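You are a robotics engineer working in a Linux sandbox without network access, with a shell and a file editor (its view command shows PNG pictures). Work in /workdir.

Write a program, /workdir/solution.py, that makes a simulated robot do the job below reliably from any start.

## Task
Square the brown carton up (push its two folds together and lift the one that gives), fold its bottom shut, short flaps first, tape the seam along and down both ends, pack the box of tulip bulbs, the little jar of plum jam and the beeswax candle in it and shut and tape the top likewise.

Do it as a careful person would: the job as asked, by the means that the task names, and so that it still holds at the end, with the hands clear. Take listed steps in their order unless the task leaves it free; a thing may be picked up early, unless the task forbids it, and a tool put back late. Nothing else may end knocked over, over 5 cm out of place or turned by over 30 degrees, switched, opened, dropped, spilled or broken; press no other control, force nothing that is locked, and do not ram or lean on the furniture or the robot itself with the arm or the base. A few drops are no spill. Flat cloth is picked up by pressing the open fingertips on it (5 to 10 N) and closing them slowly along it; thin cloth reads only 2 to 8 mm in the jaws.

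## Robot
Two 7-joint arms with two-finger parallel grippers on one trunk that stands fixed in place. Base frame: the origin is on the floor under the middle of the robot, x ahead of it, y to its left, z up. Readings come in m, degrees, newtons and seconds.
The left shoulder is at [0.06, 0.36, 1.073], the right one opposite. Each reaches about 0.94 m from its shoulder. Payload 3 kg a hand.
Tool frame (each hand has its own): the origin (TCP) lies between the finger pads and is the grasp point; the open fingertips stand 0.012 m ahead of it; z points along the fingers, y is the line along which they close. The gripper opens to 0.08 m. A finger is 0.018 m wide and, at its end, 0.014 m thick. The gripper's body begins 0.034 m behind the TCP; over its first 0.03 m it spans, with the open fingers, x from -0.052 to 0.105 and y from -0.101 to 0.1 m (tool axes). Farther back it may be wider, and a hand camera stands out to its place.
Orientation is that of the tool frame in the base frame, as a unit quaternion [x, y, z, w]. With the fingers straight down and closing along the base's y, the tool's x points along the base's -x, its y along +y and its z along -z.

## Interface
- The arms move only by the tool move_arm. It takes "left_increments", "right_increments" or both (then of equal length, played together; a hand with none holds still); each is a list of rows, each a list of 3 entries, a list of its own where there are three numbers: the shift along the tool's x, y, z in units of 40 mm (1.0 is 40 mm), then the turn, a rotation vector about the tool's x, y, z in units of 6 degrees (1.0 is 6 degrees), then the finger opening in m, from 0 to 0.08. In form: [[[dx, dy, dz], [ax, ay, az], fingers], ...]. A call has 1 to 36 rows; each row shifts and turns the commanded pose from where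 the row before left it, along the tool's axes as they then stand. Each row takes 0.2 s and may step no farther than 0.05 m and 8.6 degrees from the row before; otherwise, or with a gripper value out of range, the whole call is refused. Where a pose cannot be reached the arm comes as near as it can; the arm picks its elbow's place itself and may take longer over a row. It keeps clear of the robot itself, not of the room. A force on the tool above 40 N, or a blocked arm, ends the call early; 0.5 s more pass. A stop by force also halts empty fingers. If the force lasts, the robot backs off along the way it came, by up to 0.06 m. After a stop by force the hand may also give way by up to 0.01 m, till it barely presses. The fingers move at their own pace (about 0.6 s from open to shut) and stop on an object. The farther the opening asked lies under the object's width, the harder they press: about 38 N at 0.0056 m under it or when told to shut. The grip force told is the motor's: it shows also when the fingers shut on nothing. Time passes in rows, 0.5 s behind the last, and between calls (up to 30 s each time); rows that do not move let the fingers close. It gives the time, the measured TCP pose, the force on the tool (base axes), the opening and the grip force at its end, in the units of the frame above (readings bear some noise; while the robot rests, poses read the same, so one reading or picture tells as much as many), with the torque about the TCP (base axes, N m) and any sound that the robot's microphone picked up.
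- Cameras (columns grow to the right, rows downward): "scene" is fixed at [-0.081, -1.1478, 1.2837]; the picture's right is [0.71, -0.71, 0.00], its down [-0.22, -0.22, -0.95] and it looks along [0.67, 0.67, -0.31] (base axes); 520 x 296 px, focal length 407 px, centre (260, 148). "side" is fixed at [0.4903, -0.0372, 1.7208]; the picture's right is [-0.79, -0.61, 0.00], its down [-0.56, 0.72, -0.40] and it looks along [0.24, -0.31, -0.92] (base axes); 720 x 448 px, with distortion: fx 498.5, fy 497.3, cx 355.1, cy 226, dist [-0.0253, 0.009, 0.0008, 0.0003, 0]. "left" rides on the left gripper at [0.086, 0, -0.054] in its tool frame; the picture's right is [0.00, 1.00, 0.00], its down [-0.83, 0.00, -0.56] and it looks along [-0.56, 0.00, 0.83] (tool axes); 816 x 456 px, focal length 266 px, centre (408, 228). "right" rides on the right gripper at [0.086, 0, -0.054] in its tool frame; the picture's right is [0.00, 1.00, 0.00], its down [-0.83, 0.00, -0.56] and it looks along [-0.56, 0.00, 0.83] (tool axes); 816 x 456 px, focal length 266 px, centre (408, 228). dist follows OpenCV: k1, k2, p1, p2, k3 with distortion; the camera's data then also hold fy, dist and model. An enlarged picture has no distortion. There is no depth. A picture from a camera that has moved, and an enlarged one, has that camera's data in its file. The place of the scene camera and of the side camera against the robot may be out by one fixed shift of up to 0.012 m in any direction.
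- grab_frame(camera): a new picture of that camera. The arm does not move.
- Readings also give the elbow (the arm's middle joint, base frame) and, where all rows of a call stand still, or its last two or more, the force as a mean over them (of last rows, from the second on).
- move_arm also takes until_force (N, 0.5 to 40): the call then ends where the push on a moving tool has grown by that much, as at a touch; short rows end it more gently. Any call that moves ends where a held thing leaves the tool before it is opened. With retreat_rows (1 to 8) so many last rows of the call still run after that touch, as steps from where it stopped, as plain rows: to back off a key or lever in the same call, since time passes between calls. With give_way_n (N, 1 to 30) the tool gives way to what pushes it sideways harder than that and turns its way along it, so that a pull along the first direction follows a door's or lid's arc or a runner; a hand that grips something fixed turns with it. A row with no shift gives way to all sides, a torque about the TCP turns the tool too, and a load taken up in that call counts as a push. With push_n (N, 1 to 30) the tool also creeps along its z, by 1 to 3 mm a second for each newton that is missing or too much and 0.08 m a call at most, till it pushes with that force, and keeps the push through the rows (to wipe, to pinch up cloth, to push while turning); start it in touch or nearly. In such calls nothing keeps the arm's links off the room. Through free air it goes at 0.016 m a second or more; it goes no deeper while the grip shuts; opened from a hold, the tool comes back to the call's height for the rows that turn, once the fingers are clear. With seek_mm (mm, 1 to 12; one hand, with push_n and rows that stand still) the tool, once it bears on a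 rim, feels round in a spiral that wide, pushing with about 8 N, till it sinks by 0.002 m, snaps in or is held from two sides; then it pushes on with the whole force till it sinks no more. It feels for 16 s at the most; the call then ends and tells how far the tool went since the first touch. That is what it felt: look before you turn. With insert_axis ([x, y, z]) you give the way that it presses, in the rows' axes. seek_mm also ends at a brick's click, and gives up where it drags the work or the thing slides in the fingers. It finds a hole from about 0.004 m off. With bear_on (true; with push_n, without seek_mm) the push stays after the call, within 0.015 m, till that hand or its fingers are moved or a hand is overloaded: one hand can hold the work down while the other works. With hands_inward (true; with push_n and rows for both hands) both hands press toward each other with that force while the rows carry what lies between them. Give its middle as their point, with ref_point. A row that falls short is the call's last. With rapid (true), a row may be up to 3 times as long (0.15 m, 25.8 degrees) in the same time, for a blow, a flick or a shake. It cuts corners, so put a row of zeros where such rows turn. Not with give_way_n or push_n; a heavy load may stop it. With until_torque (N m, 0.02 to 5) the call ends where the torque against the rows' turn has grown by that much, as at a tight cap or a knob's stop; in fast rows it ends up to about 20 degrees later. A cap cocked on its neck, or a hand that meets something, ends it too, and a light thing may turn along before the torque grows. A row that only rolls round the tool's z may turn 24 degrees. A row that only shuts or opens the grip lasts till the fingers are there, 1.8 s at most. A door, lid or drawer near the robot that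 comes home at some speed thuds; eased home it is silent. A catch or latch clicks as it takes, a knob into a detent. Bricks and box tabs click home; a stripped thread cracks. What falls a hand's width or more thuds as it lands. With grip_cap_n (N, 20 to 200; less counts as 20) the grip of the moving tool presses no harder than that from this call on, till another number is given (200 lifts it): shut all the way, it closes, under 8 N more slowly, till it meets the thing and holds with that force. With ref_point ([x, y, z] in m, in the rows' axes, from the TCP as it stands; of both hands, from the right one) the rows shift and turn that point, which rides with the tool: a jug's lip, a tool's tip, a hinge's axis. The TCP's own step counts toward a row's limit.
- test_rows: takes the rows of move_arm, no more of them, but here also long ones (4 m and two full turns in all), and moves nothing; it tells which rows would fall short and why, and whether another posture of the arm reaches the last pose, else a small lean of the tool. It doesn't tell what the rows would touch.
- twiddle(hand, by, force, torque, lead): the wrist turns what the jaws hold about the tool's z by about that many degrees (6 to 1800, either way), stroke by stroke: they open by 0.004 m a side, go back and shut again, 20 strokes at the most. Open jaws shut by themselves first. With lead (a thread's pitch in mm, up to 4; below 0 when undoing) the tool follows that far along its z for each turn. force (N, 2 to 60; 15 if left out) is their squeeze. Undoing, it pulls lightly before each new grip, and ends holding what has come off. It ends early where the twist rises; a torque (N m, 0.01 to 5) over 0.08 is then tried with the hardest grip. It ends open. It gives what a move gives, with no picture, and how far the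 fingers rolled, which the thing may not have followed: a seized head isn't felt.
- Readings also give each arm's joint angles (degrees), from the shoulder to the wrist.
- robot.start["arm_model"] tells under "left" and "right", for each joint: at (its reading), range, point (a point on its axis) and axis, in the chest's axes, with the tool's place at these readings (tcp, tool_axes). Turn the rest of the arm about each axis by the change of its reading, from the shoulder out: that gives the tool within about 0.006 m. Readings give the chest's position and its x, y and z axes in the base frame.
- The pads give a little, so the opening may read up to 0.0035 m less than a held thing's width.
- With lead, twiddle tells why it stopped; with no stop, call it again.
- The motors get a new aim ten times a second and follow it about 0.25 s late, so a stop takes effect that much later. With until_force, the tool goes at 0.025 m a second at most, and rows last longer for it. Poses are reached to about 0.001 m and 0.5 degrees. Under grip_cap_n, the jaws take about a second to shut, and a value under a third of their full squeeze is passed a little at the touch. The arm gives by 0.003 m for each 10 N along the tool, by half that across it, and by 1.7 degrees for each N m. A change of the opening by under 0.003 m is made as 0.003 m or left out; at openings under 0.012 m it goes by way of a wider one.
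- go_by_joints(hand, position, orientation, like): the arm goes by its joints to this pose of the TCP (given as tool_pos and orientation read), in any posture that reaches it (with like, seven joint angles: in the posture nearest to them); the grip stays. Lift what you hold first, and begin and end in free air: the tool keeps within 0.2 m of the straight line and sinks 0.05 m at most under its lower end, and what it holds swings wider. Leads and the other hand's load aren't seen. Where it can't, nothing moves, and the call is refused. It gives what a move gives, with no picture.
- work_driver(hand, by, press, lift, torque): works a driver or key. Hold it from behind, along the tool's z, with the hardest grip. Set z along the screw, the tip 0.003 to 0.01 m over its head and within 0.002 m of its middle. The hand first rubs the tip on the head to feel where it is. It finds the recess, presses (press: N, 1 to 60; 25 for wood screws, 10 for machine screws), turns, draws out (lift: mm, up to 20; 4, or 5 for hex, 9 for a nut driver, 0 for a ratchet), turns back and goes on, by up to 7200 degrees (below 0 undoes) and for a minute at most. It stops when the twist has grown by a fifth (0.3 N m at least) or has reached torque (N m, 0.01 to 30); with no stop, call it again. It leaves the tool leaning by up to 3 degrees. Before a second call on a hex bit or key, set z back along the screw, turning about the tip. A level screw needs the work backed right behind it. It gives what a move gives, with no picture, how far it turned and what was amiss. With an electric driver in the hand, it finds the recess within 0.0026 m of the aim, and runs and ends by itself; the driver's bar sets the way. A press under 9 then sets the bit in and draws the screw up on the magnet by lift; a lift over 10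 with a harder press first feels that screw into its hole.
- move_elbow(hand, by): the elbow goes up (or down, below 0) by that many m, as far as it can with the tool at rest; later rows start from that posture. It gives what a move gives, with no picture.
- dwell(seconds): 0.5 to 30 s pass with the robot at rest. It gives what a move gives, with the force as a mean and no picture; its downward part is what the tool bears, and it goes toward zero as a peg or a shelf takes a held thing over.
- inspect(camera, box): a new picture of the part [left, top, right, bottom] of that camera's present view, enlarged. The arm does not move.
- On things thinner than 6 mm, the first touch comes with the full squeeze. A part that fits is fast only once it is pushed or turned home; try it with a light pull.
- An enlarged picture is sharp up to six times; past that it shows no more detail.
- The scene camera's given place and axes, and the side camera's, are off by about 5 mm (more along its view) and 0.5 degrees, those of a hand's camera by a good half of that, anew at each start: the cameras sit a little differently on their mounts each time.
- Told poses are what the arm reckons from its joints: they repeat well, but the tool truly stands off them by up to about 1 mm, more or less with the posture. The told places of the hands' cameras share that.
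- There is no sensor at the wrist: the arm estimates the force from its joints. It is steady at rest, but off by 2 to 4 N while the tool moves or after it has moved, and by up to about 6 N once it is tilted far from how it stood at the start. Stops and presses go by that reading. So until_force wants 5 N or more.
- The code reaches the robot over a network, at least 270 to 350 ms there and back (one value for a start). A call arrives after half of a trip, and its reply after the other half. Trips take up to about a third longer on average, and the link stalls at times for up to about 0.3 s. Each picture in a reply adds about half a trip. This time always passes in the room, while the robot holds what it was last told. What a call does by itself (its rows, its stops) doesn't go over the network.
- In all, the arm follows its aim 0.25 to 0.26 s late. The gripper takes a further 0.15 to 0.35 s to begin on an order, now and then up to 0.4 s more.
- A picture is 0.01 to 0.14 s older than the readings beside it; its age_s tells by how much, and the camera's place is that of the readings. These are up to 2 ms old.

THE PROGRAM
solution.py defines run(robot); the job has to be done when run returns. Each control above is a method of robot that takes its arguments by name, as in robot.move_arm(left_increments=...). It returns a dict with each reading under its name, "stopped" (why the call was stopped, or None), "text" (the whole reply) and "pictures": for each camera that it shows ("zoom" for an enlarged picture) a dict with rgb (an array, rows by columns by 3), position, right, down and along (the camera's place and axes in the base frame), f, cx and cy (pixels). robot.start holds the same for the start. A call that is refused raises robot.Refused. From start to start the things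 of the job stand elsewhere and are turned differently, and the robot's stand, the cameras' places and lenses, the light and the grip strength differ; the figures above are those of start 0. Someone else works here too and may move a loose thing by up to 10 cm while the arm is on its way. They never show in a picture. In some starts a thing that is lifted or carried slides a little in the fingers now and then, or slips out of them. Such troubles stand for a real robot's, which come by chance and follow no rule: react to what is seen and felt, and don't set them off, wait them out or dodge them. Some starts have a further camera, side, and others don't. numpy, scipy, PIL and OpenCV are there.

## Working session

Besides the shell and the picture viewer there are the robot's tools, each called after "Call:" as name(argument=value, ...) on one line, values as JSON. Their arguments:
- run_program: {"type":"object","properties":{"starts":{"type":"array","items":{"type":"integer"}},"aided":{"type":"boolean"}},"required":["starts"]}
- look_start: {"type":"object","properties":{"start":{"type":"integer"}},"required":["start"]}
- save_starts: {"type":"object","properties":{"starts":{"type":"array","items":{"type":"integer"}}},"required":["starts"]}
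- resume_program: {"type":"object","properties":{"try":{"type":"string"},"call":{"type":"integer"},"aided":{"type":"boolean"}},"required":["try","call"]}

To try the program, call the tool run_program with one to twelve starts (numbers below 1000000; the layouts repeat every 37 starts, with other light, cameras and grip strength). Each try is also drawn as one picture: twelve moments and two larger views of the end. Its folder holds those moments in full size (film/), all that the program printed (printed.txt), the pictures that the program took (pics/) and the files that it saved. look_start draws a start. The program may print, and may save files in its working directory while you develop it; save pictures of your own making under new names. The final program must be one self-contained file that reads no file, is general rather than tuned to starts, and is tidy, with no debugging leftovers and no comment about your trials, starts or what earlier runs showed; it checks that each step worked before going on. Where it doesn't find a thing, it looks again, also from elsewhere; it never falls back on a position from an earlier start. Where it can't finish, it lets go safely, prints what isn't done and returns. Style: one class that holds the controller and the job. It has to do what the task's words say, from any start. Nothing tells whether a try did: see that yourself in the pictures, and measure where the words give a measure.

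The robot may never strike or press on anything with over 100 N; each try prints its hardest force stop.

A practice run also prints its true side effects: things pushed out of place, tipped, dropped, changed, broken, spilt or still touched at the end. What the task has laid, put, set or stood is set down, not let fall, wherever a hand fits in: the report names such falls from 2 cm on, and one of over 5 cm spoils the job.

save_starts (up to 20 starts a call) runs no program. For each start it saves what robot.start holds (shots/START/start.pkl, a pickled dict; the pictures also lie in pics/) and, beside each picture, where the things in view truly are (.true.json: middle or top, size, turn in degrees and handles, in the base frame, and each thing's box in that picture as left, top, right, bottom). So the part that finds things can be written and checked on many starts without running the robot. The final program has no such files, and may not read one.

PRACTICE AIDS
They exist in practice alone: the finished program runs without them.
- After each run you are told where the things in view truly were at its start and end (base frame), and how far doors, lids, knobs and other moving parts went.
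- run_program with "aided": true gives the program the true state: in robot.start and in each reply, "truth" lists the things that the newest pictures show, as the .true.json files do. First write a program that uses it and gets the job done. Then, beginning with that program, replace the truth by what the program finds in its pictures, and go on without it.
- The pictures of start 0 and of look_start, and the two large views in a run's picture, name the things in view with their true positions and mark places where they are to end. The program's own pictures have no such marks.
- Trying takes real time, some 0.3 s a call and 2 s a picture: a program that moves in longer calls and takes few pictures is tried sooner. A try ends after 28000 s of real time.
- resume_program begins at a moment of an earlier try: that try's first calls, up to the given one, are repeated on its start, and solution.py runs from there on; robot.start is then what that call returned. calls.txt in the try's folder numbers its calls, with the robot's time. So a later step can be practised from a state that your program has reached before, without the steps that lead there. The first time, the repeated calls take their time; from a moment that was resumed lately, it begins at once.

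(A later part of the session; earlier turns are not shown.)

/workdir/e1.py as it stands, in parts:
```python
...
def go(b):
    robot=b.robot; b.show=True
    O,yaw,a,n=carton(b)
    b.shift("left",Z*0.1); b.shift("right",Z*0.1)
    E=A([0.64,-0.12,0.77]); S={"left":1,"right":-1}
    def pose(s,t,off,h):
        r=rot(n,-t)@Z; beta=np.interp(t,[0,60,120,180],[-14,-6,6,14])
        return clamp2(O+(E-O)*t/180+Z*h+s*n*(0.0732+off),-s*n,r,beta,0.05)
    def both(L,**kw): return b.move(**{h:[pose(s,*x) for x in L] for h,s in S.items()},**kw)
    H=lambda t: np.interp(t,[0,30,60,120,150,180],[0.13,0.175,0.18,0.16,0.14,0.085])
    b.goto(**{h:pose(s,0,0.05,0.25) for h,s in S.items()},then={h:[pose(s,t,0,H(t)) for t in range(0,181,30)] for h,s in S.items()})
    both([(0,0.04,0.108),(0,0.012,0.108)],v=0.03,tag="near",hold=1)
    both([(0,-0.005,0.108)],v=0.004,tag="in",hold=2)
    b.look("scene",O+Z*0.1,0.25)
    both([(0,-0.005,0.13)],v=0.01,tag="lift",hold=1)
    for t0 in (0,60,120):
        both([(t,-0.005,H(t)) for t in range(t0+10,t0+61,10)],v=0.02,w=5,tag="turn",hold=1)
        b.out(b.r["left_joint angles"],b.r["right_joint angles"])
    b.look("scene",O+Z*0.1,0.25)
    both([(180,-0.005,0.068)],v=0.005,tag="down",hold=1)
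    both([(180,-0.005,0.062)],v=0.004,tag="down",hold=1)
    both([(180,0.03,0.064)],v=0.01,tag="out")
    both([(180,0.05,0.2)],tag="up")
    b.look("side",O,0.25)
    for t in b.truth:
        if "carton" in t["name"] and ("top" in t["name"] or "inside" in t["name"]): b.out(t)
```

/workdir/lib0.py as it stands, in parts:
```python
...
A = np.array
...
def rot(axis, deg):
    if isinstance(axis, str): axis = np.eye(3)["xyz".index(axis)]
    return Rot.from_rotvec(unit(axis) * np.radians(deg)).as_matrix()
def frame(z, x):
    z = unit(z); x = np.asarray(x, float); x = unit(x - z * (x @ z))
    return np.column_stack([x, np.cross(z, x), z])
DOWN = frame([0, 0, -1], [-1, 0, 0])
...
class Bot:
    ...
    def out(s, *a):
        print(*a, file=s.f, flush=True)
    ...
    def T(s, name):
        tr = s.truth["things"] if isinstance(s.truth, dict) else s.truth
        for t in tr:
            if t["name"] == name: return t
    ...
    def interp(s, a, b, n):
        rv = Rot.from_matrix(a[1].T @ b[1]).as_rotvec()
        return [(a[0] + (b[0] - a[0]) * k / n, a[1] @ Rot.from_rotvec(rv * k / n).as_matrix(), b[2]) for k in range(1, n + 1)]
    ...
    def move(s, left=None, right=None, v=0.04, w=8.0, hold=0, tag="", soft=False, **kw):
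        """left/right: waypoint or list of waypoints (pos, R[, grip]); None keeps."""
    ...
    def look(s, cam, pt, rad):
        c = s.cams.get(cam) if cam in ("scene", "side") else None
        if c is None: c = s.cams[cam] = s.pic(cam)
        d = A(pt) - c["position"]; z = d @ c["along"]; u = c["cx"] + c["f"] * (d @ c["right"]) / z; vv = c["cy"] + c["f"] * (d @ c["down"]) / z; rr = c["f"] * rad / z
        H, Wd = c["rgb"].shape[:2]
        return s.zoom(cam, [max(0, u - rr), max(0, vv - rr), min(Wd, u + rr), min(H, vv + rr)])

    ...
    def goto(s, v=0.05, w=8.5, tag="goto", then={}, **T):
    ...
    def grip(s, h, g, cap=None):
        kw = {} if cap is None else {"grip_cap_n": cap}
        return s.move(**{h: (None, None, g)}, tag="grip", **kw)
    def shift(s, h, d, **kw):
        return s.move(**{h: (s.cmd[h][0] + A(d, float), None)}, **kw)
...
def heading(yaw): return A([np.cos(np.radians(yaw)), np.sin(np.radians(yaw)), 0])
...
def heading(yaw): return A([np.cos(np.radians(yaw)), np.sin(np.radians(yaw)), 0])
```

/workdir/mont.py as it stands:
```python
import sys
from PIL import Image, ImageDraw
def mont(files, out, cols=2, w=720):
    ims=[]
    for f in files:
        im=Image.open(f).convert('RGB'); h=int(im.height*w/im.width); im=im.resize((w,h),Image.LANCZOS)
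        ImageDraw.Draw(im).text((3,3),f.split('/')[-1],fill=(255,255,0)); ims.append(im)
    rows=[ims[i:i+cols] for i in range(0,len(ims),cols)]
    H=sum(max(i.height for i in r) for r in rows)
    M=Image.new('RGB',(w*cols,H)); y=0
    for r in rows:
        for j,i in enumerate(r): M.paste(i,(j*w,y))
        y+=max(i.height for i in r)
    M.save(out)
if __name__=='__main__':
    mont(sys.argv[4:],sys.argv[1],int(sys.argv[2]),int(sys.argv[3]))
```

```bash
cd /workdir && ./lg 's/ b\[LRFB[^]]*\]//; s/ T([^)]*) g[0-9.]*//g' 300; d=runs/042_start0/pics; ls $d | grep png; python3 mont.py tmp/m.png 3 520 $(ls $d/*zoom.png | tail -3)
```

```text
03:51
runs/042_start0
#1 t362  |L p(504 -61 1090) e(-0 -0 -0) F(0.0 -0.8 0.1) >> ton(616 -182 889) y-19.0 t90 wall 87 t[LRFB -0 ? 1 2]
#2 t363  |R p(761 -176 1108) e(-0 -0 0) F(-0.2 -0.8 -0.8) >> ton(616 -182 889) y-19.0 t90 wall 87 t[LRFB -0 ? 1 2]
IK? left [0.684  0.0153 1.0229] 243.02404284982416 [  -0.8676   41.3767   19.2347   83.9999   64.7512   79.9153 -121.5498]
IK? right [ 0.5947 -0.2438  1.0229] 56.73758246737978 [ -61.8853   59.0821   62.2211  108.0476 -137.1644  -33.       56.0316]
#3 t371 goto |L p(684 14 1022) e(-0 -1 -1) F(-2.0 0.6 0.7) |R p(595 -244 1022) e(1 0 -1) F(3.3 -0.7 -0.7) >> ton(616 -182 889) y-19.0 t90 wall 87 t[LRFB -0 ? 1 2]
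#4 t374 near |L p(671 -22 880) e(-1 -1 -1) F(-1.0 -0.6 1.2) |R p(608 -207 880) e(1 1 -1) F(1.7 -2.5 -1.3) >> ton(616 -182 889) y-19.0 t90 wall 87 t[LRFB -0 ? 1 2]
#5 t376 in |L p(669 -31 880) e(3 5 -1) F(2.2 10.3 1.3) |R p(613 -196 880) e(0 -4 -1) F(-1.5 -11.2 -1.4) >> ton(618 -182 889) y-19.0 t90 wall 87 t[LRFB -0 ? 1 2]
#8 t378 lift |L p(670 -31 902) e(4 5 -1) F(3.4 10.4 -0.2) |R p(613 -196 902) e(1 -4 -1) F(-1.0 -12.4 -3.3) >> ton(619 -182 911) y-19.0 t90 wall 87 t[LRFB -0 ? ? 2]
#9 t383 turn |L p(668 -34 949) e(3 5 -2) F(1.2 10.4 0.6) |R p(612 -198 950) e(-0 -5 -1) F(-0.9 -11.2 -2.3) >> ton(608 -181 955) y-19.0 t90 wall 87 t[LRFB -0 ? ? 2]
[-10.0, 54.3, 37.3, 87.5, 66.0, 67.5, -190.5] [-79.2, 98.5, 75.2, 139.5, -16.3, 3.7, -150.9]
#10 t387 turn |L p(670 -37 934) e(3 5 3)/8.8 F(1.3 10.0 -0.4) |R p(614 -200 934) e(0 -5 3)/7.0 F(-1.5 -9.8 -0.3) TXT right hand out of reach, approached as far as the arm can: row 17 (row 17: joint 2, 7 at its end (1 is at the shoulder); short by 0.003 m and 4.0 degrees) >> ton(607 -182 929) y162.0 
ABORT turn [-28.4, 98.6, 83.5, 79.5, -5.2, 60.8, -209.2] [-79.0, 98.8, 75.6, 133.2, -10.2, 19.2, -210.3]
212_scene.png
213_zoom.png
217_side.png
```

View /workdir/tmp/m.png

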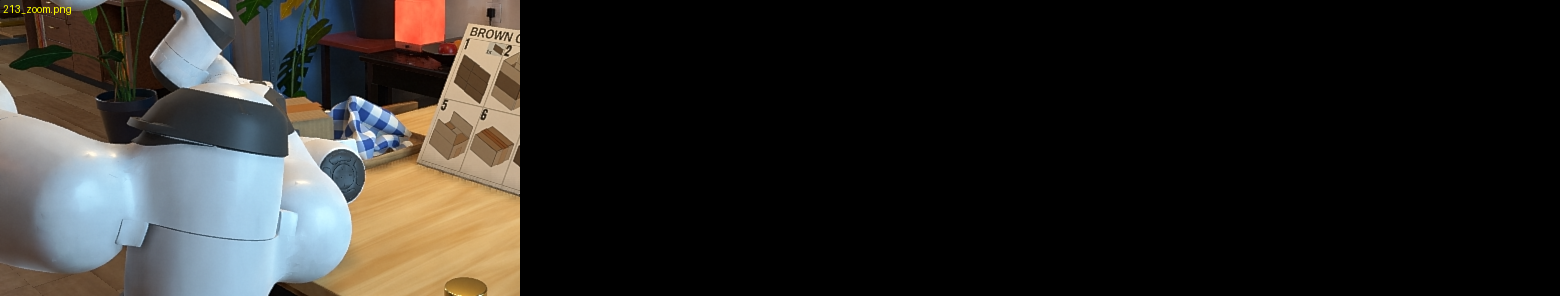

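```bash
cd /workdir && sed -i 's/r=rot(n,-t)@Z; beta/r=rot(n,t)@Z; beta/; s/    b.look("scene",O+Z\*0.1,0.25)/    b.out(b.r["left_joint angles"],b.r["right_joint angles"],b.r["left_elbow"],b.r["right_elbow"])/' e1.py && cat lib0.py e1.py > solution.py
```

```text
(no output)
```

Call:
resume_program(try="041_start0", call=151, aided=true)

```text
start 0: the program ran to its end; ended at 396 s after 15 calls; force stops 0; side effects: none; picture: runs/043_start0/film.png
truly, at the start (base frame, m): brown carton middle [0.69, -0.28, 0.772], turned -90.0 degrees; box of tulip bulbs middle [0.597, -0.059, 0.791], turned 96.0 degrees; brown carton inside top [0.648, -0.28, 0.843], turned -90.0 degrees; little jar of plum jam middle [0.69, -0.595, 0.804], turned -90.0 degrees; beeswax candle middle [0.73, -0.1, 0.797], turned -90.0 degrees; brown carton back bottom flap middle [0.607, -0.42, 0.781], turned to 0.0 degrees (shut 90.0, open 0.0); brown carton right bottom flap middle [0.611, -0.45, 0.774], turned to -0.0 degrees (shut 90.0, open 0.0); brown carton left bottom flap middle [0.611, -0.25, 0.778], turned to 0.0 degrees (shut 90.0, open 0.0); brown carton front bottom flap middle [0.607, -0.28, 0.772], turned to 0.0 degrees (shut 90.0, open 0.0); brown carton left wall middle [0.69, -0.25, 0.778], turned to 2.0 degrees (shut 90.0, open 0.0); brown carton back wall middle [0.69, -0.42, 0.781], turned to 178.0 degrees (shut 90.0, open 0.0); brown carton right wall middle [0.69, -0.45, 0.774], turned to 2.0 degrees (shut 90.0, open 0.0)
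truly, at the end (base frame, m): brown carton middle [0.616, -0.188, 0.82], turned 161.0 degrees; box of tulip bulbs middle [0.58, 0.09, 0.791], turned 96.0 degrees; brown carton inside top [0.64, -0.12, 0.778], turned 161.0 degrees; little jar of plum jam middle [0.569, -0.621, 0.804], turned -90.0 degrees; brown carton front top flap middle [0.617, -0.187, 0.904], turned to 0.7 degrees (shut 90.0, open 0.0); brown carton back top flap middle [0.657, -0.051, 0.904], turned to 1.4 degrees (shut 90.0, open 0.0); brown carton back wall middle [0.657, -0.05, 0.82], turned to 92.7 degrees (shut 90.0, open 0.0); brown carton left top flap middle [0.733, -0.152, 0.9], turned to -0.0 degrees (shut 90.0, open 0.0); brown carton right top flap middle [0.541, -0.086, 0.9], turned to 0.0 degrees (shut 90.0, open 0.0); brown carton front bottom flap middle [0.628, -0.154, 0.772], turned to 90.2 degrees (shut 90.0, open 0.0); brown carton back bottom flap middle [0.646, -0.084, 0.772], turned to 90.2 degrees (shut 90.0, open 0.0); brown carton left wall middle [0.733, -0.152, 0.82], turned to 87.3 degrees (shut 90.0, open 0.0); brown carton right wall middle [0.541, -0.085, 0.82], turned to 87.3 degrees (shut 90.0, open 0.0); brown carton left bottom flap middle [0.699, -0.142, 0.776], turned to 89.9 degrees (shut 90.0, open 0.0); brown carton right bottom flap middle [0.575, -0.096, 0.776], turned to 89.9 degrees (shut 90.0, open 0.0); checked napkin middle [0.969, 0.016, 0.807], its own corners [[1.05, -0.079, 0.783], [0.895, 0.055, 0.775], [1.008, 0.097, 0.775], [1.03, 0.073, 0.775]], 23% lying open
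truly, parts that move: brown carton back bottom flap turns from 90 (shut) to 0 (open) degrees: 0 at the start, 0 to 90.3 on the way, 90.2 at the end; brown carton right bottom flap turns from 90 (shut) to 0 (open) degrees: -0 at the start, -0 to 90 on the way, 89.9 at the end; brown carton left bottom flap turns from 90 (shut) to 0 (open) degrees: 0 at the start, 0 to 90 on the way, 89.9 at the end; brown carton front bottom flap turns from 90 (shut) to 0 (open) degrees: 0 at the start, 0 to 90.3 on the way, 90.2 at the end; brown carton left wall turns from 90 (shut) to 0 (open) degrees: 2 at the start, 2 to 87.3 on the way, 87.3 at the end; brown carton back wall turns from 90 (shut) to 0 (open) degrees: 178 at the start, 92.7 to 178 on the way, 92.7 at the end; brown carton right wall turns from 90 (shut) to 0 (open) degrees: 2 at the start, 2 to 87.3 on the way, 87.3 at the end; brown carton left top flap turns from 90 (shut) to 0 (open) degrees: -0 at the start, -0 to -0 on the way, -0 at the end
```

```bash
cd /workdir && ./lg 's/ b\[LRFB[^]]*\]//; s/ T([^)]*) g[0-9.]*//g' 300; d=runs/043_start0/pics; ls $d | grep png; python3 mont.py tmp/m.png 3 520 $(ls $d/*.png | tail -1) $(ls runs/043_start0/film/*.png | tail -5)
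```

```text
03:53
runs/043_start0
#1 t362  |L p(504 -61 1090) e(-0 -0 -0) F(0.0 -0.8 0.1) >> ton(616 -182 889) y-19.0 t90 wall 87 t[LRFB -0 0 1 2]
#2 t363  |R p(761 -176 1108) e(-0 -0 0) F(-0.2 -0.8 -0.8) >> ton(616 -182 889) y-19.0 t90 wall 87 t[LRFB -0 0 1 2]
#3 t368 goto |L p(684 14 1023) e(0 -2 -0) F(-1.9 -0.9 1.3) |R p(595 -244 1022) e(0 -0 -0) F(3.5 1.4 -0.7) >> ton(616 -182 889) y-19.0 t90 wall 87 t[LRFB -0 0 1 2]
#4 t371 near |L p(671 -22 880) e(-1 -1 -1) F(-1.2 -0.7 0.6) |R p(608 -207 880) e(0 1 -1) F(2.0 -0.3 -1.2) >> ton(616 -182 889) y-19.0 t90 wall 87 t[LRFB -0 0 1 2]
#5 t373 in |L p(669 -31 880) e(3 6 -1) F(3.1 11.4 1.6) |R p(613 -196 881) e(-0 -4 -0) F(-2.5 -11.6 0.9) >> ton(618 -182 889) y-19.0 t90 wall 87 t[LRFB -0 0 1 2]
[-0.3, 57.1, 25.8, 80.8, 60.3, 69.3, -129.1] [-45.4, 39.0, 48.7, 127.1, 86.7, 45.7, -156.0] [0.3659, 0.3262, 1.1821] [0.2741, -0.4877, 1.2839]
#6 t374 lift |L p(669 -31 902) e(3 5 -1) F(2.4 10.1 -0.2) |R p(612 -196 902) e(-0 -4 -1) F(-0.4 -11.2 -3.0) >> ton(617 -182 910) y-19.0 t90 wall 87 t[LRFB -0 0 1 1]
#7 t379 turn |L p(670 -35 950) e(3 5 -1) F(1.4 10.5 0.9) |R p(614 -198 950) e(-0 -5 -1) F(-0.5 -10.4 -2.2) >> ton(627 -187 955) y-19.0 t90 wall 87 t[LRFB -0 0 1 1]
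[-0.5, 57.2, 25.4, 75.1, 64.7, 83.1, -66.3] [-50.0, 35.2, 50.6, 126.7, 83.1, 60.1, -90.9]
#8 t384 turn |L p(668 -36 929) e(3 5 -1) F(2.0 8.5 0.9) |R p(612 -199 929) e(-1 -5 -1) F(1.0 -10.3 -1.5) >> ton(627 -189 923) y161.0 t90 wall 87 t[LRFB -0 0 1 1]
[0.9, 52.2, 22.2, 85.5, 76.2, 75.1, -13.9] [-51.2, 35.8, 52.2, 130.8, 96.3, 54.9, -41.2]
#9 t388 turn |L p(670 -37 856) e(3 5 -2) F(2.4 8.4 1.1) |R p(612 -202 857) e(-1 -4 -1) F(-0.2 -9.4 0.1) >> ton(618 -188 842) y161.0 t90 wall 87 t[LRFB -0 0 1 1]
[8.1, 58.1, 14.8, 77.8, 68.4, 73.7, 48.1] [-43.9, 42.0, 45.9, 125.7, 85.7, 45.9, 22.1]
[8.1, 58.1, 14.8, 77.8, 68.4, 73.7, 48.1] [-43.9, 42.0, 45.9, 125.7, 85.7, 45.9, 22.1] [0.3639, 0.295, 1.172] [0.284, -0.493, 1.2689]
#10 t390 down |L p(670 -37 840) e(4 5 -1) F(2.2 9.1 1.6) |R p(613 -202 840) e(-0 -4 -1) F(-2.2 -10.4 0.4) >> ton(618 -187 825) y161.0 t90 wall 87 t[LRFB -0 0 1 1]
#11 t391 down |L p(670 -37 835) e(4 5 0) F(2.9 7.9 3.5) |R p(613 -202 834) e(-0 -4 -1) F(-2.7 -10.7 2.3) >> ton(618 -187 820) y161.0 t90 wall 87 t[LRFB -0 0 1 1]
#12 t393 out |L p(677 -10 836) e(-1 -1 -1)/0.6 F(-2.5 -0.8 0.8) |R p(602 -230 836) e(-0 0 -1) F(2.9 1.7 -1.9) >> ton(616 -188 820) y161.0 t90 wall 87 t[LRFB -0 0 1 1]
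#13 t394 up |L p(684 8 972) e(-0 -1 -1) F(-1.4 0.3 0.8) |R p(595 -250 972) e(-1 -0 -1) F(3.7 -0.3 -2.5) >> ton(616 -188 820) y161.0 t90 wall 87 t[LRFB -0 0 1 1]
{'name': 'brown carton inside', 'top': [0.64, -0.12, 0.778], 'size': [0.188, 0.128], 'yaw': 161.0}
{'name': 'brown carton front top flap', 'centre': [0.617, -0.187, 0.904], 'handles': [[0.617, -0.187, 0.931]], 'moves': 'turns', 'axis': [-0.94, 0.33, 0.0], 'pivot': [0.616, -0.188, 0.868], 'now': 0.7, 'shut_open': [90.0, 0.0]}
{'name': 'brown carton back top flap', 'centre': [0.657, -0.051, 0.904], 'handles': [[0.657, -0.051, 0.931]], 'moves': 'turns', 'axis': [0.94, -0.33, 0.0], 'pivot': [0.657, -0.05, 0.868], 'now': 1.4, 'shut_open': [90.0, 0.0]}
{'name': 'brown carton left top flap', 'centre': [0.733, -0.152, 0.9], 'handles': [[0.733, -0.152, 0.927]], 'moves': 'turns', 'axis': [-0.28, -0.96, 0.0], 'pivot': [0.733, -0.152, 0.864], 'now': -0.0, 'shut_open': [90.0, 0.0]}
{'name': 'brown carton right top flap', 'centre': [0.541, -0.086, 0.9], 'handles': [[0.541, -0.086, 0.927]], 'moves': 'turns', 'axis': [0.28, 0.96, 0.0], 'pivot': [0.541, -0.086, 0.864], 'now': 0.0, 'shut_open': [90.0, 0.0]}
221_side.png
222_zoom.png
```

View /workdir/tmp/m.png

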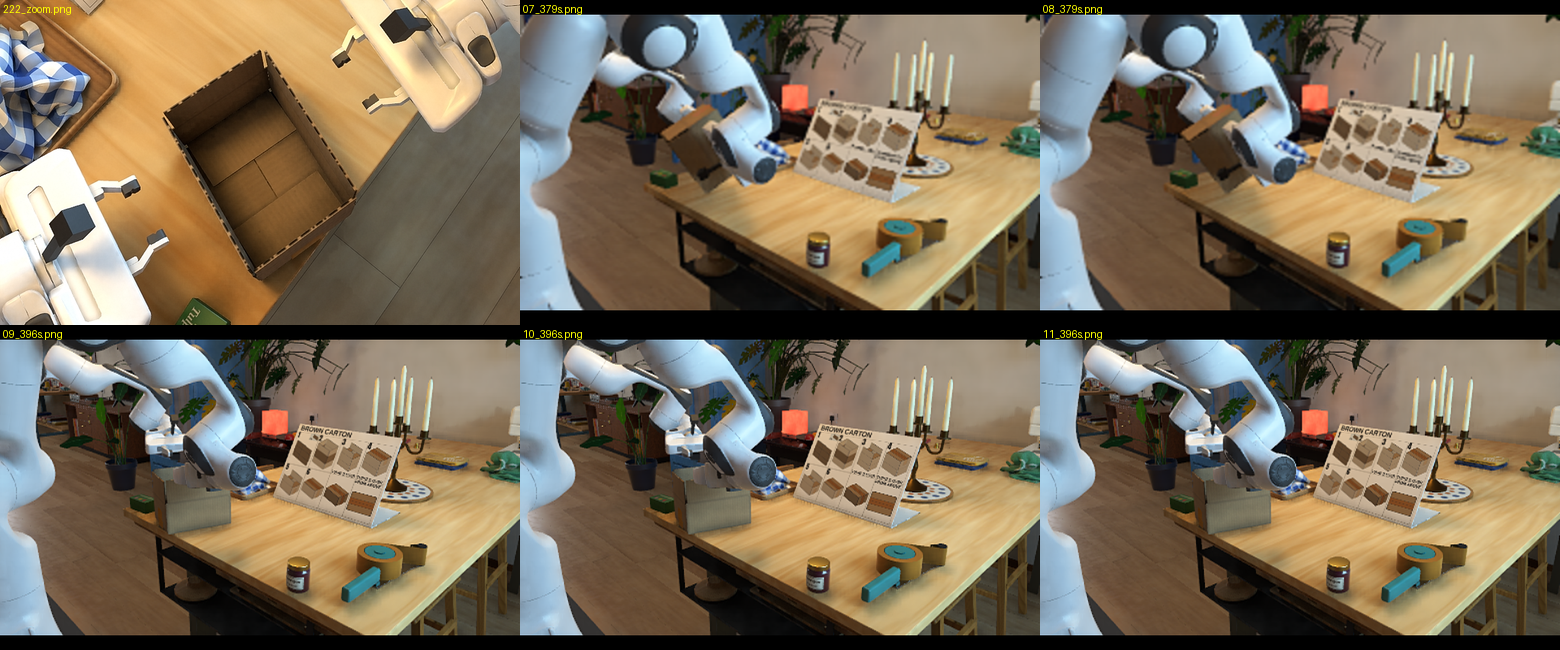

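```bash
cd /workdir && cat > e1.py <<'EOF'
def go(b):
    robot=b.robot; b.show=True
    O=A([0.64,-0.12,0.77]); a=heading(-19); n=np.cross(Z,a)
    def pose(o,x,D,h,al,side,off=0.0,up=0):
        H=O+o*D+Z*h; t=np.radians(15); R=frame(-Z*np.cos(t)-o*np.sin(t),x); yi=-o*np.cos(t)+Z*np.sin(t)
        rho=np.interp(al,[-150,-90,-45,0,45,90,135],[0.055,0.05,0.055,0.055,0.05,0.042,0.045])
        q=np.radians(al); nf=(o*np.cos(q)+Z*np.sin(q))*side; tip=H+rho*(Z*np.cos(q)-o*np.sin(q))+(0.0015+off+0.007*abs(nf@yi))*nf
        return tip-yi*0.047-R[:,2]*0.012+Z*up,R,0.08
    for name,F in (("long",{"left":(n,-a,0.0717,0.098),"right":(-n,-a,0.0717,0.098)}),("short",{"left":(-a,n,0.1018,0.094),"right":(a,-n,0.1018,0.094)})):
        def both(L,**kw): return b.move(**{h:[pose(*f,*x) for x in L] for h,f in F.items()},**kw)
        b.move(left=(b.cmd["left"][0]+Z*0.08,None),right=(b.cmd["right"][0]+Z*0.08,None))
        b.goto(**{h:pose(*f,0,-1,0.008,0.08) for h,f in F.items()}); both([(0,-1,0.008)],v=0.02,tag="near")
        last=0
        for mx in (-30,-90,-120,-140):
            both([(x,-1) for x in list(range(last,mx,-10))+[mx]],v=0.012,tag=name+"%d"%mx,hold=2,soft=True)
            last=int(mx*0.4)
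            both([(x,-1) for x in range(mx+10,last,10)],v=0.012,tag="rest",hold=4)
        both([(last,-1,0.02,0.05)],tag="up")
    b.look("side",O+Z*0.1,0.2)
EOF
cat lib0.py e1.py > solution.py; tail -3 runs/043_start0/calls.txt
```

```text
164 394.5 s move_arm
165 394.8 s grab_frame
166 395.3 s inspect
```

Call:
resume_program(try="043_start0", call=164, aided=true)

```text
start 0: the program ran to its end; ended at 435 s after 17 calls; force stops 0; side effects: pc carton left top is still touched; pc carton right top is still touched; picture: runs/044_start0/film.png
truly, at the start (base frame, m): brown carton middle [0.69, -0.28, 0.772], turned -90.0 degrees; box of tulip bulbs middle [0.597, -0.059, 0.791], turned 96.0 degrees; brown carton inside top [0.648, -0.28, 0.843], turned -90.0 degrees; little jar of plum jam middle [0.69, -0.595, 0.804], turned -90.0 degrees; beeswax candle middle [0.73, -0.1, 0.797], turned -90.0 degrees; brown carton back bottom flap middle [0.607, -0.42, 0.781], turned to 0.0 degrees (shut 90.0, open 0.0); brown carton right bottom flap middle [0.611, -0.45, 0.774], turned to -0.0 degrees (shut 90.0, open 0.0); brown carton left bottom flap middle [0.611, -0.25, 0.778], turned to 0.0 degrees (shut 90.0, open 0.0); brown carton front bottom flap middle [0.607, -0.28, 0.772], turned to 0.0 degrees (shut 90.0, open 0.0); brown carton left wall middle [0.69, -0.25, 0.778], turned to 2.0 degrees (shut 90.0, open 0.0); brown carton back wall middle [0.69, -0.42, 0.781], turned to 178.0 degrees (shut 90.0, open 0.0); brown carton right wall middle [0.69, -0.45, 0.774], turned to 2.0 degrees (shut 90.0, open 0.0)
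truly, at the end (base frame, m): brown carton middle [0.612, -0.187, 0.82], turned 160.0 degrees; box of tulip bulbs middle [0.58, 0.09, 0.791], turned 96.0 degrees; brown carton inside top [0.636, -0.12, 0.778], turned 160.0 degrees; little jar of plum jam middle [0.569, -0.621, 0.804], turned -90.0 degrees; beeswax candle middle [0.76, 0.09, 0.797], turned -80.0 degrees; brown carton right top flap middle [0.524, -0.081, 0.898], turned to -22.7 degrees (shut 90.0, open 0.0); brown carton left top flap middle [0.745, -0.157, 0.896], turned to -27.1 degrees (shut 90.0, open 0.0); brown carton right wall middle [0.537, -0.084, 0.82], turned to 87.3 degrees (shut 90.0, open 0.0); brown carton left wall middle [0.729, -0.153, 0.82], turned to 87.3 degrees (shut 90.0, open 0.0); brown carton right bottom flap middle [0.571, -0.095, 0.776], turned to 89.9 degrees (shut 90.0, open 0.0); brown carton left bottom flap middle [0.695, -0.142, 0.776], turned to 89.9 degrees (shut 90.0, open 0.0); brown carton back top flap middle [0.666, -0.018, 0.879], turned to -71.9 degrees (shut 90.0, open 0.0); brown carton back wall middle [0.654, -0.05, 0.82], turned to 92.7 degrees (shut 90.0, open 0.0); brown carton front top flap middle [0.601, -0.22, 0.879], turned to -73.4 degrees (shut 90.0, open 0.0); brown carton back bottom flap middle [0.642, -0.083, 0.772], turned to 90.2 degrees (shut 90.0, open 0.0); brown carton front bottom flap middle [0.624, -0.154, 0.772], turned to 90.2 degrees (shut 90.0, open 0.0)
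truly, parts that move: brown carton back bottom flap turns from 90 (shut) to 0 (open) degrees: 0 at the start, 0 to 90.3 on the way, 90.2 at the end; brown carton right bottom flap turns from 90 (shut) to 0 (open) degrees: -0 at the start, -0 to 90 on the way, 89.9 at the end; brown carton left bottom flap turns from 90 (shut) to 0 (open) degrees: 0 at the start, 0 to 90 on the way, 89.9 at the end; brown carton front bottom flap turns from 90 (shut) to 0 (open) degrees: 0 at the start, 0 to 90.3 on the way, 90.2 at the end; brown carton left wall turns from 90 (shut) to 0 (open) degrees: 2 at the start, 2 to 87.3 on the way, 87.3 at the end; brown carton back wall turns from 90 (shut) to 0 (open) degrees: 178 at the start, 92.7 to 178 on the way, 92.7 at the end; brown carton right wall turns from 90 (shut) to 0 (open) degrees: 2 at the start, 2 to 87.3 on the way, 87.3 at the end; brown carton left top flap turns from 90 (shut) to 0 (open) degrees: -0 at the start, -27.1 to -0 on the way, -27.1 at the end
```

```bash
cd /workdir && ./lg 's/ b\[LRFB[^]]*\]//; s/ T([^)]*) g[0-9.]*//g; s/ [pe]([^)]*)//g' 300; d=runs/044_start0/pics; ls $d | grep png; python3 mont.py tmp/m.png 2 520 $(ls $d/*.png | tail -1) $(ls runs/044_start0/film/*.png | tail -1)
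```

```text
03:57
runs/044_start0
#1 t396  |L F(-0.5 -0.5 0.1) |R F(3.2 0.0 -1.9) >> ton(616 -188 820) y161.0 t90 wall 87 t[LRFB -0 0 1 1]
#2 t400 goto |L F(-0.9 -0.1 0.1) |R F(0.1 -0.8 0.6) >> ton(616 -188 820) y161.0 t90 wall 87 t[LRFB -0 0 1 1]
#3 t401 near |L F(-1.1 0.4 -0.2) |R F(0.5 -1.8 0.6) >> ton(616 -188 820) y161.0 t90 wall 87 t[LRFB -0 0 1 1]
#4 t403 long-30 |L F(-5.0 -7.5 -0.5) |R F(3.9 6.8 0.4) >> ton(616 -190 820) y161.0 t90 wall 87 t[LRFB -0 -0 -27 -28]
#5 t405 rest |L F(-2.7 -1.4 0.2) |R F(1.8 0.0 -0.1) >> ton(616 -189 820) y161.0 t90 wall 87 t[LRFB -0 -0 -18 -20]
#6 t408 long-90 |L F(-2.6 0.4 5.0) |R/0.7 F(1.2 -1.8 5.3) >> ton(617 -189 820) y161.0 t90 wall 87 t[LRFB -0 -0 -88 -88]
#7 t411 rest |L F(-0.6 -1.1 0.5) |R F(1.5 -1.5 -1.5) >> ton(617 -189 820) y161.0 t90 wall 87 t[LRFB -0 -0 -44 -44]
#8 t414 long-120 |L/0.7 F(-0.4 -0.3 6.0) |R/1.1 F(0.8 0.9 7.2) >> ton(617 -189 820) y161.0 t90 wall 87 t[LRFB -0 -0 -116 -114]
#9 t417 rest |L F(0.0 -1.0 -0.3) |R F(0.9 -2.0 -1.3) >> ton(617 -189 820) y161.0 t90 wall 87 t[LRFB -0 -0 -61 -60]
#10 t420 long-140 |L/0.7 F(-1.6 -0.4 6.6) |R/1.0 F(-0.3 -1.8 6.9) >> ton(617 -189 820) y161.0 t90 wall 87 t[LRFB -0 -0 -138 -136]
#11 t423 rest |L F(0.0 0.0 -0.2) |R F(0.4 -1.0 -0.6) >> ton(617 -189 820) y161.0 t90 wall 87 t[LRFB -0 -0 -74 -72]
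#12 t425 up |L F(-1.4 -0.2 -1.3) |R F(0.9 -1.4 -0.5) >> ton(617 -189 820) y161.0 t90 wall 87 t[LRFB -0 -0 -74 -72]
#13 t426  |L F(-0.2 -0.9 -0.6) |R F(0.4 -1.1 -1.8) >> ton(617 -189 820) y161.0 t90 wall 87 t[LRFB -0 -0 -74 -72]
#14 t430 goto |L F(-0.7 -1.2 0.4) |R F(1.1 0.0 0.9) >> ton(617 -189 820) y161.0 t90 wall 87 t[LRFB -0 -0 -74 -72]
#15 t432 near |L F(-2.0 -2.1 0.1) |R F(0.5 0.1 1.2) >> ton(617 -189 820) y161.0 t90 wall 87 t[LRFB -1 -0 -73 -72]
#16 t434 short-30 |L F(3.6 -1.3 -0.2) |R F(-4.5 0.9 1.2) TXT right hand out of reach, approached as far as the arm can: row 4 (row 4: the arm is stretched; short by 0.008 m and 0.0 degrees) >> ton(613 -187 820) y160.0 t90 wall 87 t[LRFB -27 -23 -73 -72]
ABORT short-30 [30.2, 16.6, 14.9, 126.2, -24.2, 25.9, -44.1] [2.5, 73.7, 38.3, 26.1, -27.4, 97.4, -52.7]
240_side.png
```

View /workdir/tmp/m.png

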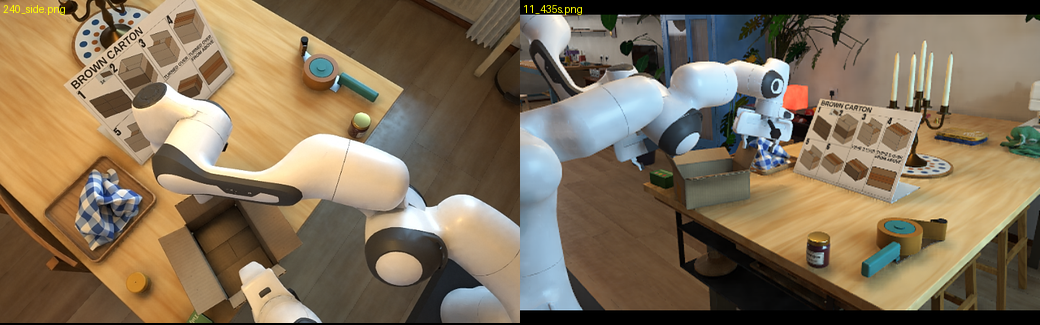

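```bash
cd /workdir && cat > e1.py <<'EOF'
def flap(O,o,D,h,al,side,lean,rho=0.057,off=0.0,up=0,g=0.04):
    H=O+o*D+Z*h; t=np.radians(lean); R=frame(-Z*np.cos(t)-o*np.sin(t),o); x,z=R[:,0],R[:,2]
    q=np.radians(al); d=Z*np.cos(q)-o*np.sin(q); nf=(o*np.cos(q)+Z*np.sin(q))*side
    if z@nf<0: tip=H+rho*d+nf*(0.0015+off+0.009*abs(nf@x))
    else: tip=H+0.071*d+z*(0.071-rho)+x*np.sign(nf@x)*(0.0105+off)
    return tip-z*0.012+Z*up,R,g
def go(b):
    robot=b.robot; b.show=True
    O=A([0.64,-0.121,0.77]); a=heading(-19); n=np.cross(Z,a)
    F={"left":-a,"right":a}
    def short(h,al,side,off=0,up=0):
        lean=np.interp(al,[-60,60],[10,28] if h=="left" else [-5,18])
        return flap(O,F[h],0.1018,0.094,al,side,lean,np.interp(al,[-135,-90,0,45,90,135],[0.057,0.055,0.057,0.055,0.042,0.045]),off,up)
    def both(L,**kw): return b.move(**{h:[short(h,*x) for x in L] for h in F},**kw)
    b.move(left=(b.cmd["left"][0]+Z*0.1,None),right=(b.cmd["right"][0]+Z*0.1,None))
    b.goto(**{h:short(h,0,-1,0.012,0.08) for h in F}); both([(0,-1,0.012)],v=0.02,tag="near")
    both([(x,-1) for x in range(0,-131,-10)],v=0.012,tag="splay",hold=2)
    both([(x,-1) for x in range(-120,-51,10)]+[(-50,-1,0.02,0.1)],v=0.02,tag="rest",hold=2)
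    b.goto(left=(A([0.5,0.15,1.1]),DOWN),right=(A([0.55,-0.3,1.1]),DOWN))
    b.look("side",O+Z*0.1,0.2)
    def pack(h,name,da,dn,depth,gam):
        t=b.T(name); p=A(t["centre"]); hh=t["size"][2]; yaw=t["yaw"] if "tulip" in name else 71
        R=frame(-Z,heading(yaw)); P=A([p[0],p[1],0.77+hh-depth+0.012])
        o=a*np.sign(da); Q=rot(np.cross(Z,o),-gam)@frame(-Z,n)
        foot=O+a*da+n*dn+Z*(0.0075+0.026*np.sin(np.radians(gam))); E=foot-Q[:,2]*(hh-depth+0.012)
        b.goto(**{h:(P+Z*0.15,R,0.08)}); b.move(**{h:(P,R)},v=0.03,tag="at"); b.grip(h,0,20)
        b.move(**{h:[(P+Z*0.15,R),(E+Z*0.14,Q),(E+Z*0.025,Q)]},v=0.025,tag="over",hold=1)
        b.move(**{h:(E+Z*0.01,Q)},v=0.004,tag="low",hold=1); b.out(b.T(name))
        b.move(**{h:(E,Q)},v=0.003,tag="down",hold=1); b.out(b.T(name))
        b.look("scene",O+Z*0.1,0.2)
        b.grip(h,t["size"][1]+0.012); b.shift(h,Z*0.2,v=0.02); b.out(b.T(name))
        b.goto(**{h:(A([0.5,0.15,1.1]) if h=="left" else A([0.55,-0.3,1.1]),DOWN)})
    pack("right","box of tulip bulbs",0.043,0,0.014,12)
    pack("left","beeswax candle",-0.045,0.033,0.016,10)
    pack("right","little jar of plum jam",-0.045,-0.032,0.018,3)
    b.look("side",O+Z*0.1,0.2)
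    b.goto(**{h:short(h,-70,1,0.015,0.08) for h in F}); both([(-70,1,0.015)],v=0.02,tag="near")
    for lo,hi in ((-70,-30),(-30,0),(0,50),(50,100)):
        both([(x,1) for x in range(lo,hi+1,10)],v=0.012,tag="fold%d"%hi,hold=2)
    both([(x,1) for x in range(90,-1,-10)],v=0.02,tag="rest",hold=3)
    b.look("side",O+Z*0.1,0.2)
EOF
cat lib0.py e1.py > solution.py
```

```text
(no output)
```

Call:
resume_program(try="044_start0", call=176, aided=true)

```text
start 0: the program ran to its end; ended at 452 s after 10 calls; force stops 0; side effects: none; picture: runs/045_start0/film.png
truly, at the start (base frame, m): brown carton middle [0.69, -0.28, 0.772], turned -90.0 degrees; box of tulip bulbs middle [0.597, -0.059, 0.791], turned 96.0 degrees; brown carton inside top [0.648, -0.28, 0.843], turned -90.0 degrees; little jar of plum jam middle [0.69, -0.595, 0.804], turned -90.0 degrees; beeswax candle middle [0.73, -0.1, 0.797], turned -90.0 degrees; brown carton back bottom flap middle [0.607, -0.42, 0.781], turned to 0.0 degrees (shut 90.0, open 0.0); brown carton right bottom flap middle [0.611, -0.45, 0.774], turned to -0.0 degrees (shut 90.0, open 0.0); brown carton left bottom flap middle [0.611, -0.25, 0.778], turned to 0.0 degrees (shut 90.0, open 0.0); brown carton front bottom flap middle [0.607, -0.28, 0.772], turned to 0.0 degrees (shut 90.0, open 0.0); brown carton left wall middle [0.69, -0.25, 0.778], turned to 2.0 degrees (shut 90.0, open 0.0); brown carton back wall middle [0.69, -0.42, 0.781], turned to 178.0 degrees (shut 90.0, open 0.0); brown carton right wall middle [0.69, -0.45, 0.774], turned to 2.0 degrees (shut 90.0, open 0.0)
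truly, at the end (base frame, m): brown carton middle [0.617, -0.192, 0.82], turned 158.0 degrees; box of tulip bulbs middle [0.58, 0.09, 0.791], turned 96.0 degrees; brown carton inside top [0.644, -0.125, 0.778], turned 158.0 degrees; little jar of plum jam middle [0.569, -0.621, 0.804], turned -90.0 degrees; beeswax candle middle [0.76, 0.09, 0.797], turned -80.0 degrees; brown carton back top flap middle [0.677, -0.025, 0.879], turned to -71.9 degrees (shut 90.0, open 0.0); brown carton right top flap middle [0.515, -0.075, 0.878], turned to -66.6 degrees (shut 90.0, open 0.0); brown carton back wall middle [0.664, -0.056, 0.82], turned to 92.7 degrees (shut 90.0, open 0.0); brown carton right wall middle [0.546, -0.086, 0.82], turned to 87.3 degrees (shut 90.0, open 0.0); brown carton right bottom flap middle [0.58, -0.098, 0.776], turned to 89.9 degrees (shut 90.0, open 0.0); brown carton back bottom flap middle [0.651, -0.089, 0.772], turned to 90.2 degrees (shut 90.0, open 0.0); brown carton front top flap middle [0.604, -0.223, 0.878], turned to -73.3 degrees (shut 90.0, open 0.0); brown carton left top flap middle [0.767, -0.173, 0.877], turned to -68.5 degrees (shut 90.0, open 0.0); brown carton left wall middle [0.735, -0.162, 0.82], turned to 87.3 degrees (shut 90.0, open 0.0); brown carton front bottom flap middle [0.63, -0.158, 0.772], turned to 90.2 degrees (shut 90.0, open 0.0); brown carton left bottom flap middle [0.701, -0.15, 0.776], turned to 89.9 degrees (shut 90.0, open 0.0)
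truly, parts that move: brown carton back bottom flap turns from 90 (shut) to 0 (open) degrees: 0 at the start, 0 to 90.2 on the way, 90.2 at the end; brown carton right bottom flap turns from 90 (shut) to 0 (open) degrees: -0 at the start, -0 to 89.9 on the way, 89.9 at the end; brown carton left bottom flap turns from 90 (shut) to 0 (open) degrees: 0 at the start, 0 to 89.9 on the way, 89.9 at the end; brown carton front bottom flap turns from 90 (shut) to 0 (open) degrees: 0 at the start, 0 to 90.2 on the way, 90.2 at the end; brown carton left wall turns from 90 (shut) to 0 (open) degrees: 2 at the start, 2 to 87.3 on the way, 87.3 at the end; brown carton back wall turns from 90 (shut) to 0 (open) degrees: 178 at the start, 92.7 to 178 on the way, 92.7 at the end; brown carton right wall turns from 90 (shut) to 0 (open) degrees: 2 at the start, 2 to 87.3 on the way, 87.3 at the end; brown carton back top flap turns from 90 (shut) to 0 (open) degrees: 1.4 at the start, -136.2 to 1.4 on the way, -71.9 at the end
```

```bash
cd /workdir && ./lg 's/ b\[LRFB[^]]*\]//; s/ T([^)]*)//g; s/ p([^)]*)//g; s/ t90 wall 87//; s/.size.*yaw//; s/.box.:.*//' 200; d=runs/045_start0/pics; python3 mont.py tmp/m.png 3 520 $(ls $d/*zoom.png | tail -6)
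```

```text
04:00
runs/045_start0
#1 t426  |L e(0 1 0) F(-0.3 -1.2 -1.3) g80.0 |R e(-1 1 0) F(1.4 -0.2 -0.7) g80.0 >> ton(617 -189 820) y161.0 t[LRFB -0 -0 -74 -72]
#2 t432 goto |L e(-0 1 1) F(-2.1 -1.9 0.5) g40.2 |R e(-0 1 -0) F(1.1 -1.4 1.4) g40.0 >> ton(617 -189 820) y161.0 t[LRFB -0 -0 -74 -72]
#3 t433 near |L e(-1 0 1) F(-1.9 -0.4 0.5) g40.2 |R e(-0 1 1) F(1.0 -0.4 -1.0) g40.0 >> ton(617 -189 820) y161.0 t[LRFB -0 -0 -74 -72]
#4 t438 splay |L e(-1 0 2) F(-1.9 -0.5 3.1) g40.2 |R e(0 -0 1) F(1.2 -1.4 6.0) g40.0 >> ton(618 -192 820) y158.0 t[LRFB -130 -127 -73 -72]
#5 t442 rest |L e(-1 1 1) F(-0.3 -0.9 -0.2) g40.2 |R e(-1 1 0) F(0.8 0.0 -1.3) g40.0 >> ton(617 -192 820) y158.0 t[LRFB -68 -67 -73 -72]
#6 t447 goto |L e(0 1 0) F(-0.2 -1.0 0.3) g40.2 |R e(0 1 -1) F(2.8 0.5 0.2) g40.0 >> ton(617 -192 820) y158.0 t[LRFB -68 -67 -73 -72]
#9 t452 goto |R e(25 -88 18)/11.6 F(0.6 -1.0 -0.3) g80.0 TXT right hand out of reach, approached as far as the arm can: row 15 (row 15: the arm would meet the other arm; short by 0.008 m and 1.0 degre
ABORT goto [27.0, -11.7, -1.6, 127.4, 0.0, 64.1, 25.4] [4.2, 30.7, 32.8, 94.1, -8.1, 65.2, 116.3]
```

View /workdir/tmp/m.png

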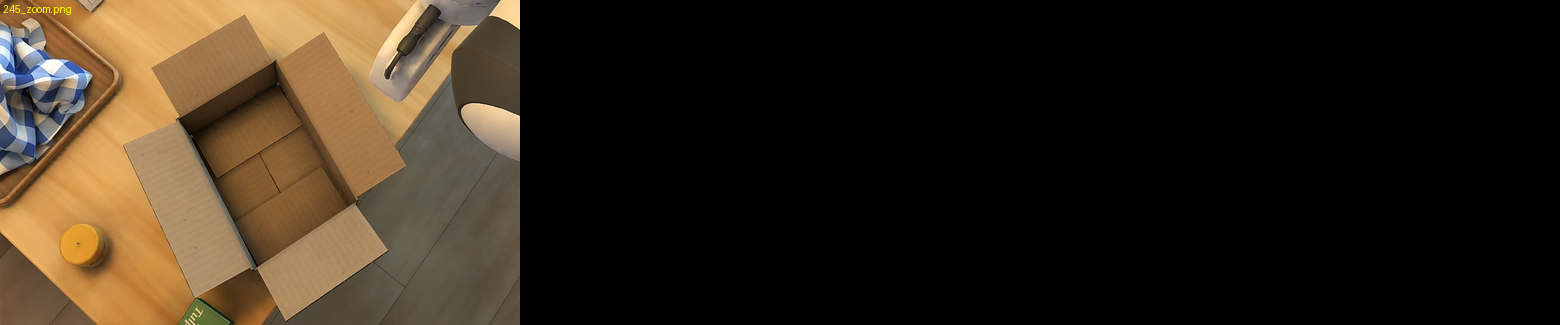

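```bash
cd /workdir && python3 - <<'EOF'
s=open('e1.py').read()
i=s.index("    b.move(left=(b.cmd"); j=s.index("    def pack")
s=s[:i]+'    b.goto(left=(A([0.45,0.42,1.1]),DOWN))\n'+s[j:]
s=s.replace("O=A([0.64,-0.121,0.77]); a=heading(-19)","O=A([0.641,-0.124,0.77]); a=heading(-21)").replace("A([0.5,0.15,1.1])","A([0.45,0.42,1.1])").replace("A([0.55,-0.3,1.1])","A([0.55,-0.45,1.1])")
s=s.replace("b.goto(**{h:(P+Z*0.15,R,0.08)});","R=min((R,R@rot('z',180)),key=lambda r:-r[:,0]@Q[:,0]); b.goto(**{h:(P+Z*0.15,R,0.08)},then={h:[(E,Q)]});")
s=s.replace("frame(-Z,n)","frame(-Z,n*(1 if h=='left' else -1))")
open('e1.py','w').write(s)
EOF
cat lib0.py e1.py > solution.py
```

```text
(no output)
```

Call:
resume_program(try="045_start0", call=182, aided=true)

```text
start 0: the program ran to its end; ended at 546 s after 42 calls; force stops 0; side effects: none; picture: runs/046_start0/film.png
truly, at the start (base frame, m): brown carton middle [0.69, -0.28, 0.772], turned -90.0 degrees; box of tulip bulbs middle [0.597, -0.059, 0.791], turned 96.0 degrees; brown carton inside top [0.648, -0.28, 0.843], turned -90.0 degrees; little jar of plum jam middle [0.69, -0.595, 0.804], turned -90.0 degrees; beeswax candle middle [0.73, -0.1, 0.797], turned -90.0 degrees; brown carton back bottom flap middle [0.607, -0.42, 0.781], turned to 0.0 degrees (shut 90.0, open 0.0); brown carton right bottom flap middle [0.611, -0.45, 0.774], turned to -0.0 degrees (shut 90.0, open 0.0); brown carton left bottom flap middle [0.611, -0.25, 0.778], turned to 0.0 degrees (shut 90.0, open 0.0); brown carton front bottom flap middle [0.607, -0.28, 0.772], turned to 0.0 degrees (shut 90.0, open 0.0); brown carton left wall middle [0.69, -0.25, 0.778], turned to 2.0 degrees (shut 90.0, open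 0.0); brown carton back wall middle [0.69, -0.42, 0.781], turned to 178.0 degrees (shut 90.0, open 0.0); brown carton right wall middle [0.69, -0.45, 0.774], turned to 2.0 degrees (shut 90.0, open 0.0)
truly, at the end (base frame, m): brown carton middle [0.618, -0.19, 0.82], turned 158.0 degrees; box of tulip bulbs middle [0.68, -0.14, 0.798], turned 69.0 degrees; brown carton inside top [0.644, -0.124, 0.778], turned 158.0 degrees; little jar of plum jam middle [0.586, -0.137, 0.811], turned -92.0 degrees; beeswax candle middle [0.613, -0.076, 0.804], turned -83.0 degrees; brown carton left top flap middle [0.718, -0.154, 0.894], turned to 33.4 degrees (shut 90.0, open 0.0); brown carton right top flap middle [0.568, -0.092, 0.892], turned to 39.8 degrees (shut 90.0, open 0.0); brown carton right wall middle [0.547, -0.085, 0.82], turned to 87.3 degrees (shut 90.0, open 0.0); brown carton left wall middle [0.736, -0.16, 0.82], turned to 87.3 degrees (shut 90.0, open 0.0); brown carton front top flap middle [0.605, -0.222, 0.878], turned to -73.4 degrees (shut 90.0, open 0.0); brown carton right bottom flap middle [0.581, -0.097, 0.775], turned to 89.8 degrees (shut 90.0, open 0.0); brown carton back top flap middle [0.678, -0.023, 0.879], turned to -72.0 degrees (shut 90.0, open 0.0); brown carton left bottom flap middle [0.702, -0.149, 0.775], turned to 89.8 degrees (shut 90.0, open 0.0); brown carton back wall middle [0.665, -0.055, 0.82], turned to 92.7 degrees (shut 90.0, open 0.0); brown carton back bottom flap middle [0.652, -0.088, 0.772], turned to 90.1 degrees (shut 90.0, open 0.0); brown carton front bottom flap middle [0.631, -0.157, 0.772], turned to 90.1 degrees (shut 90.0, open 0.0)
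truly, parts that move: brown carton back bottom flap turns from 90 (shut) to 0 (open) degrees: 0 at the start, 0 to 90.2 on the way, 90.1 at the end; brown carton right bottom flap turns from 90 (shut) to 0 (open) degrees: -0 at the start, -0 to 89.9 on the way, 89.8 at the end; brown carton left bottom flap turns from 90 (shut) to 0 (open) degrees: 0 at the start, 0 to 89.9 on the way, 89.8 at the end; brown carton front bottom flap turns from 90 (shut) to 0 (open) degrees: 0 at the start, 0 to 90.2 on the way, 90.1 at the end; brown carton left wall turns from 90 (shut) to 0 (open) degrees: 2 at the start, 2 to 87.3 on the way, 87.3 at the end; brown carton back wall turns from 90 (shut) to 0 (open) degrees: 178 at the start, 92.7 to 178 on the way, 92.7 at the end; brown carton right wall turns from 90 (shut) to 0 (open) degrees: 2 at the start, 2 to 87.3 on the way, 87.3 at the end; brown carton front top flap turns from 90 (shut) to 0 (open) degrees: -73.5 at the start, -89 to -73.3 on the way, -73.4 at the end
```

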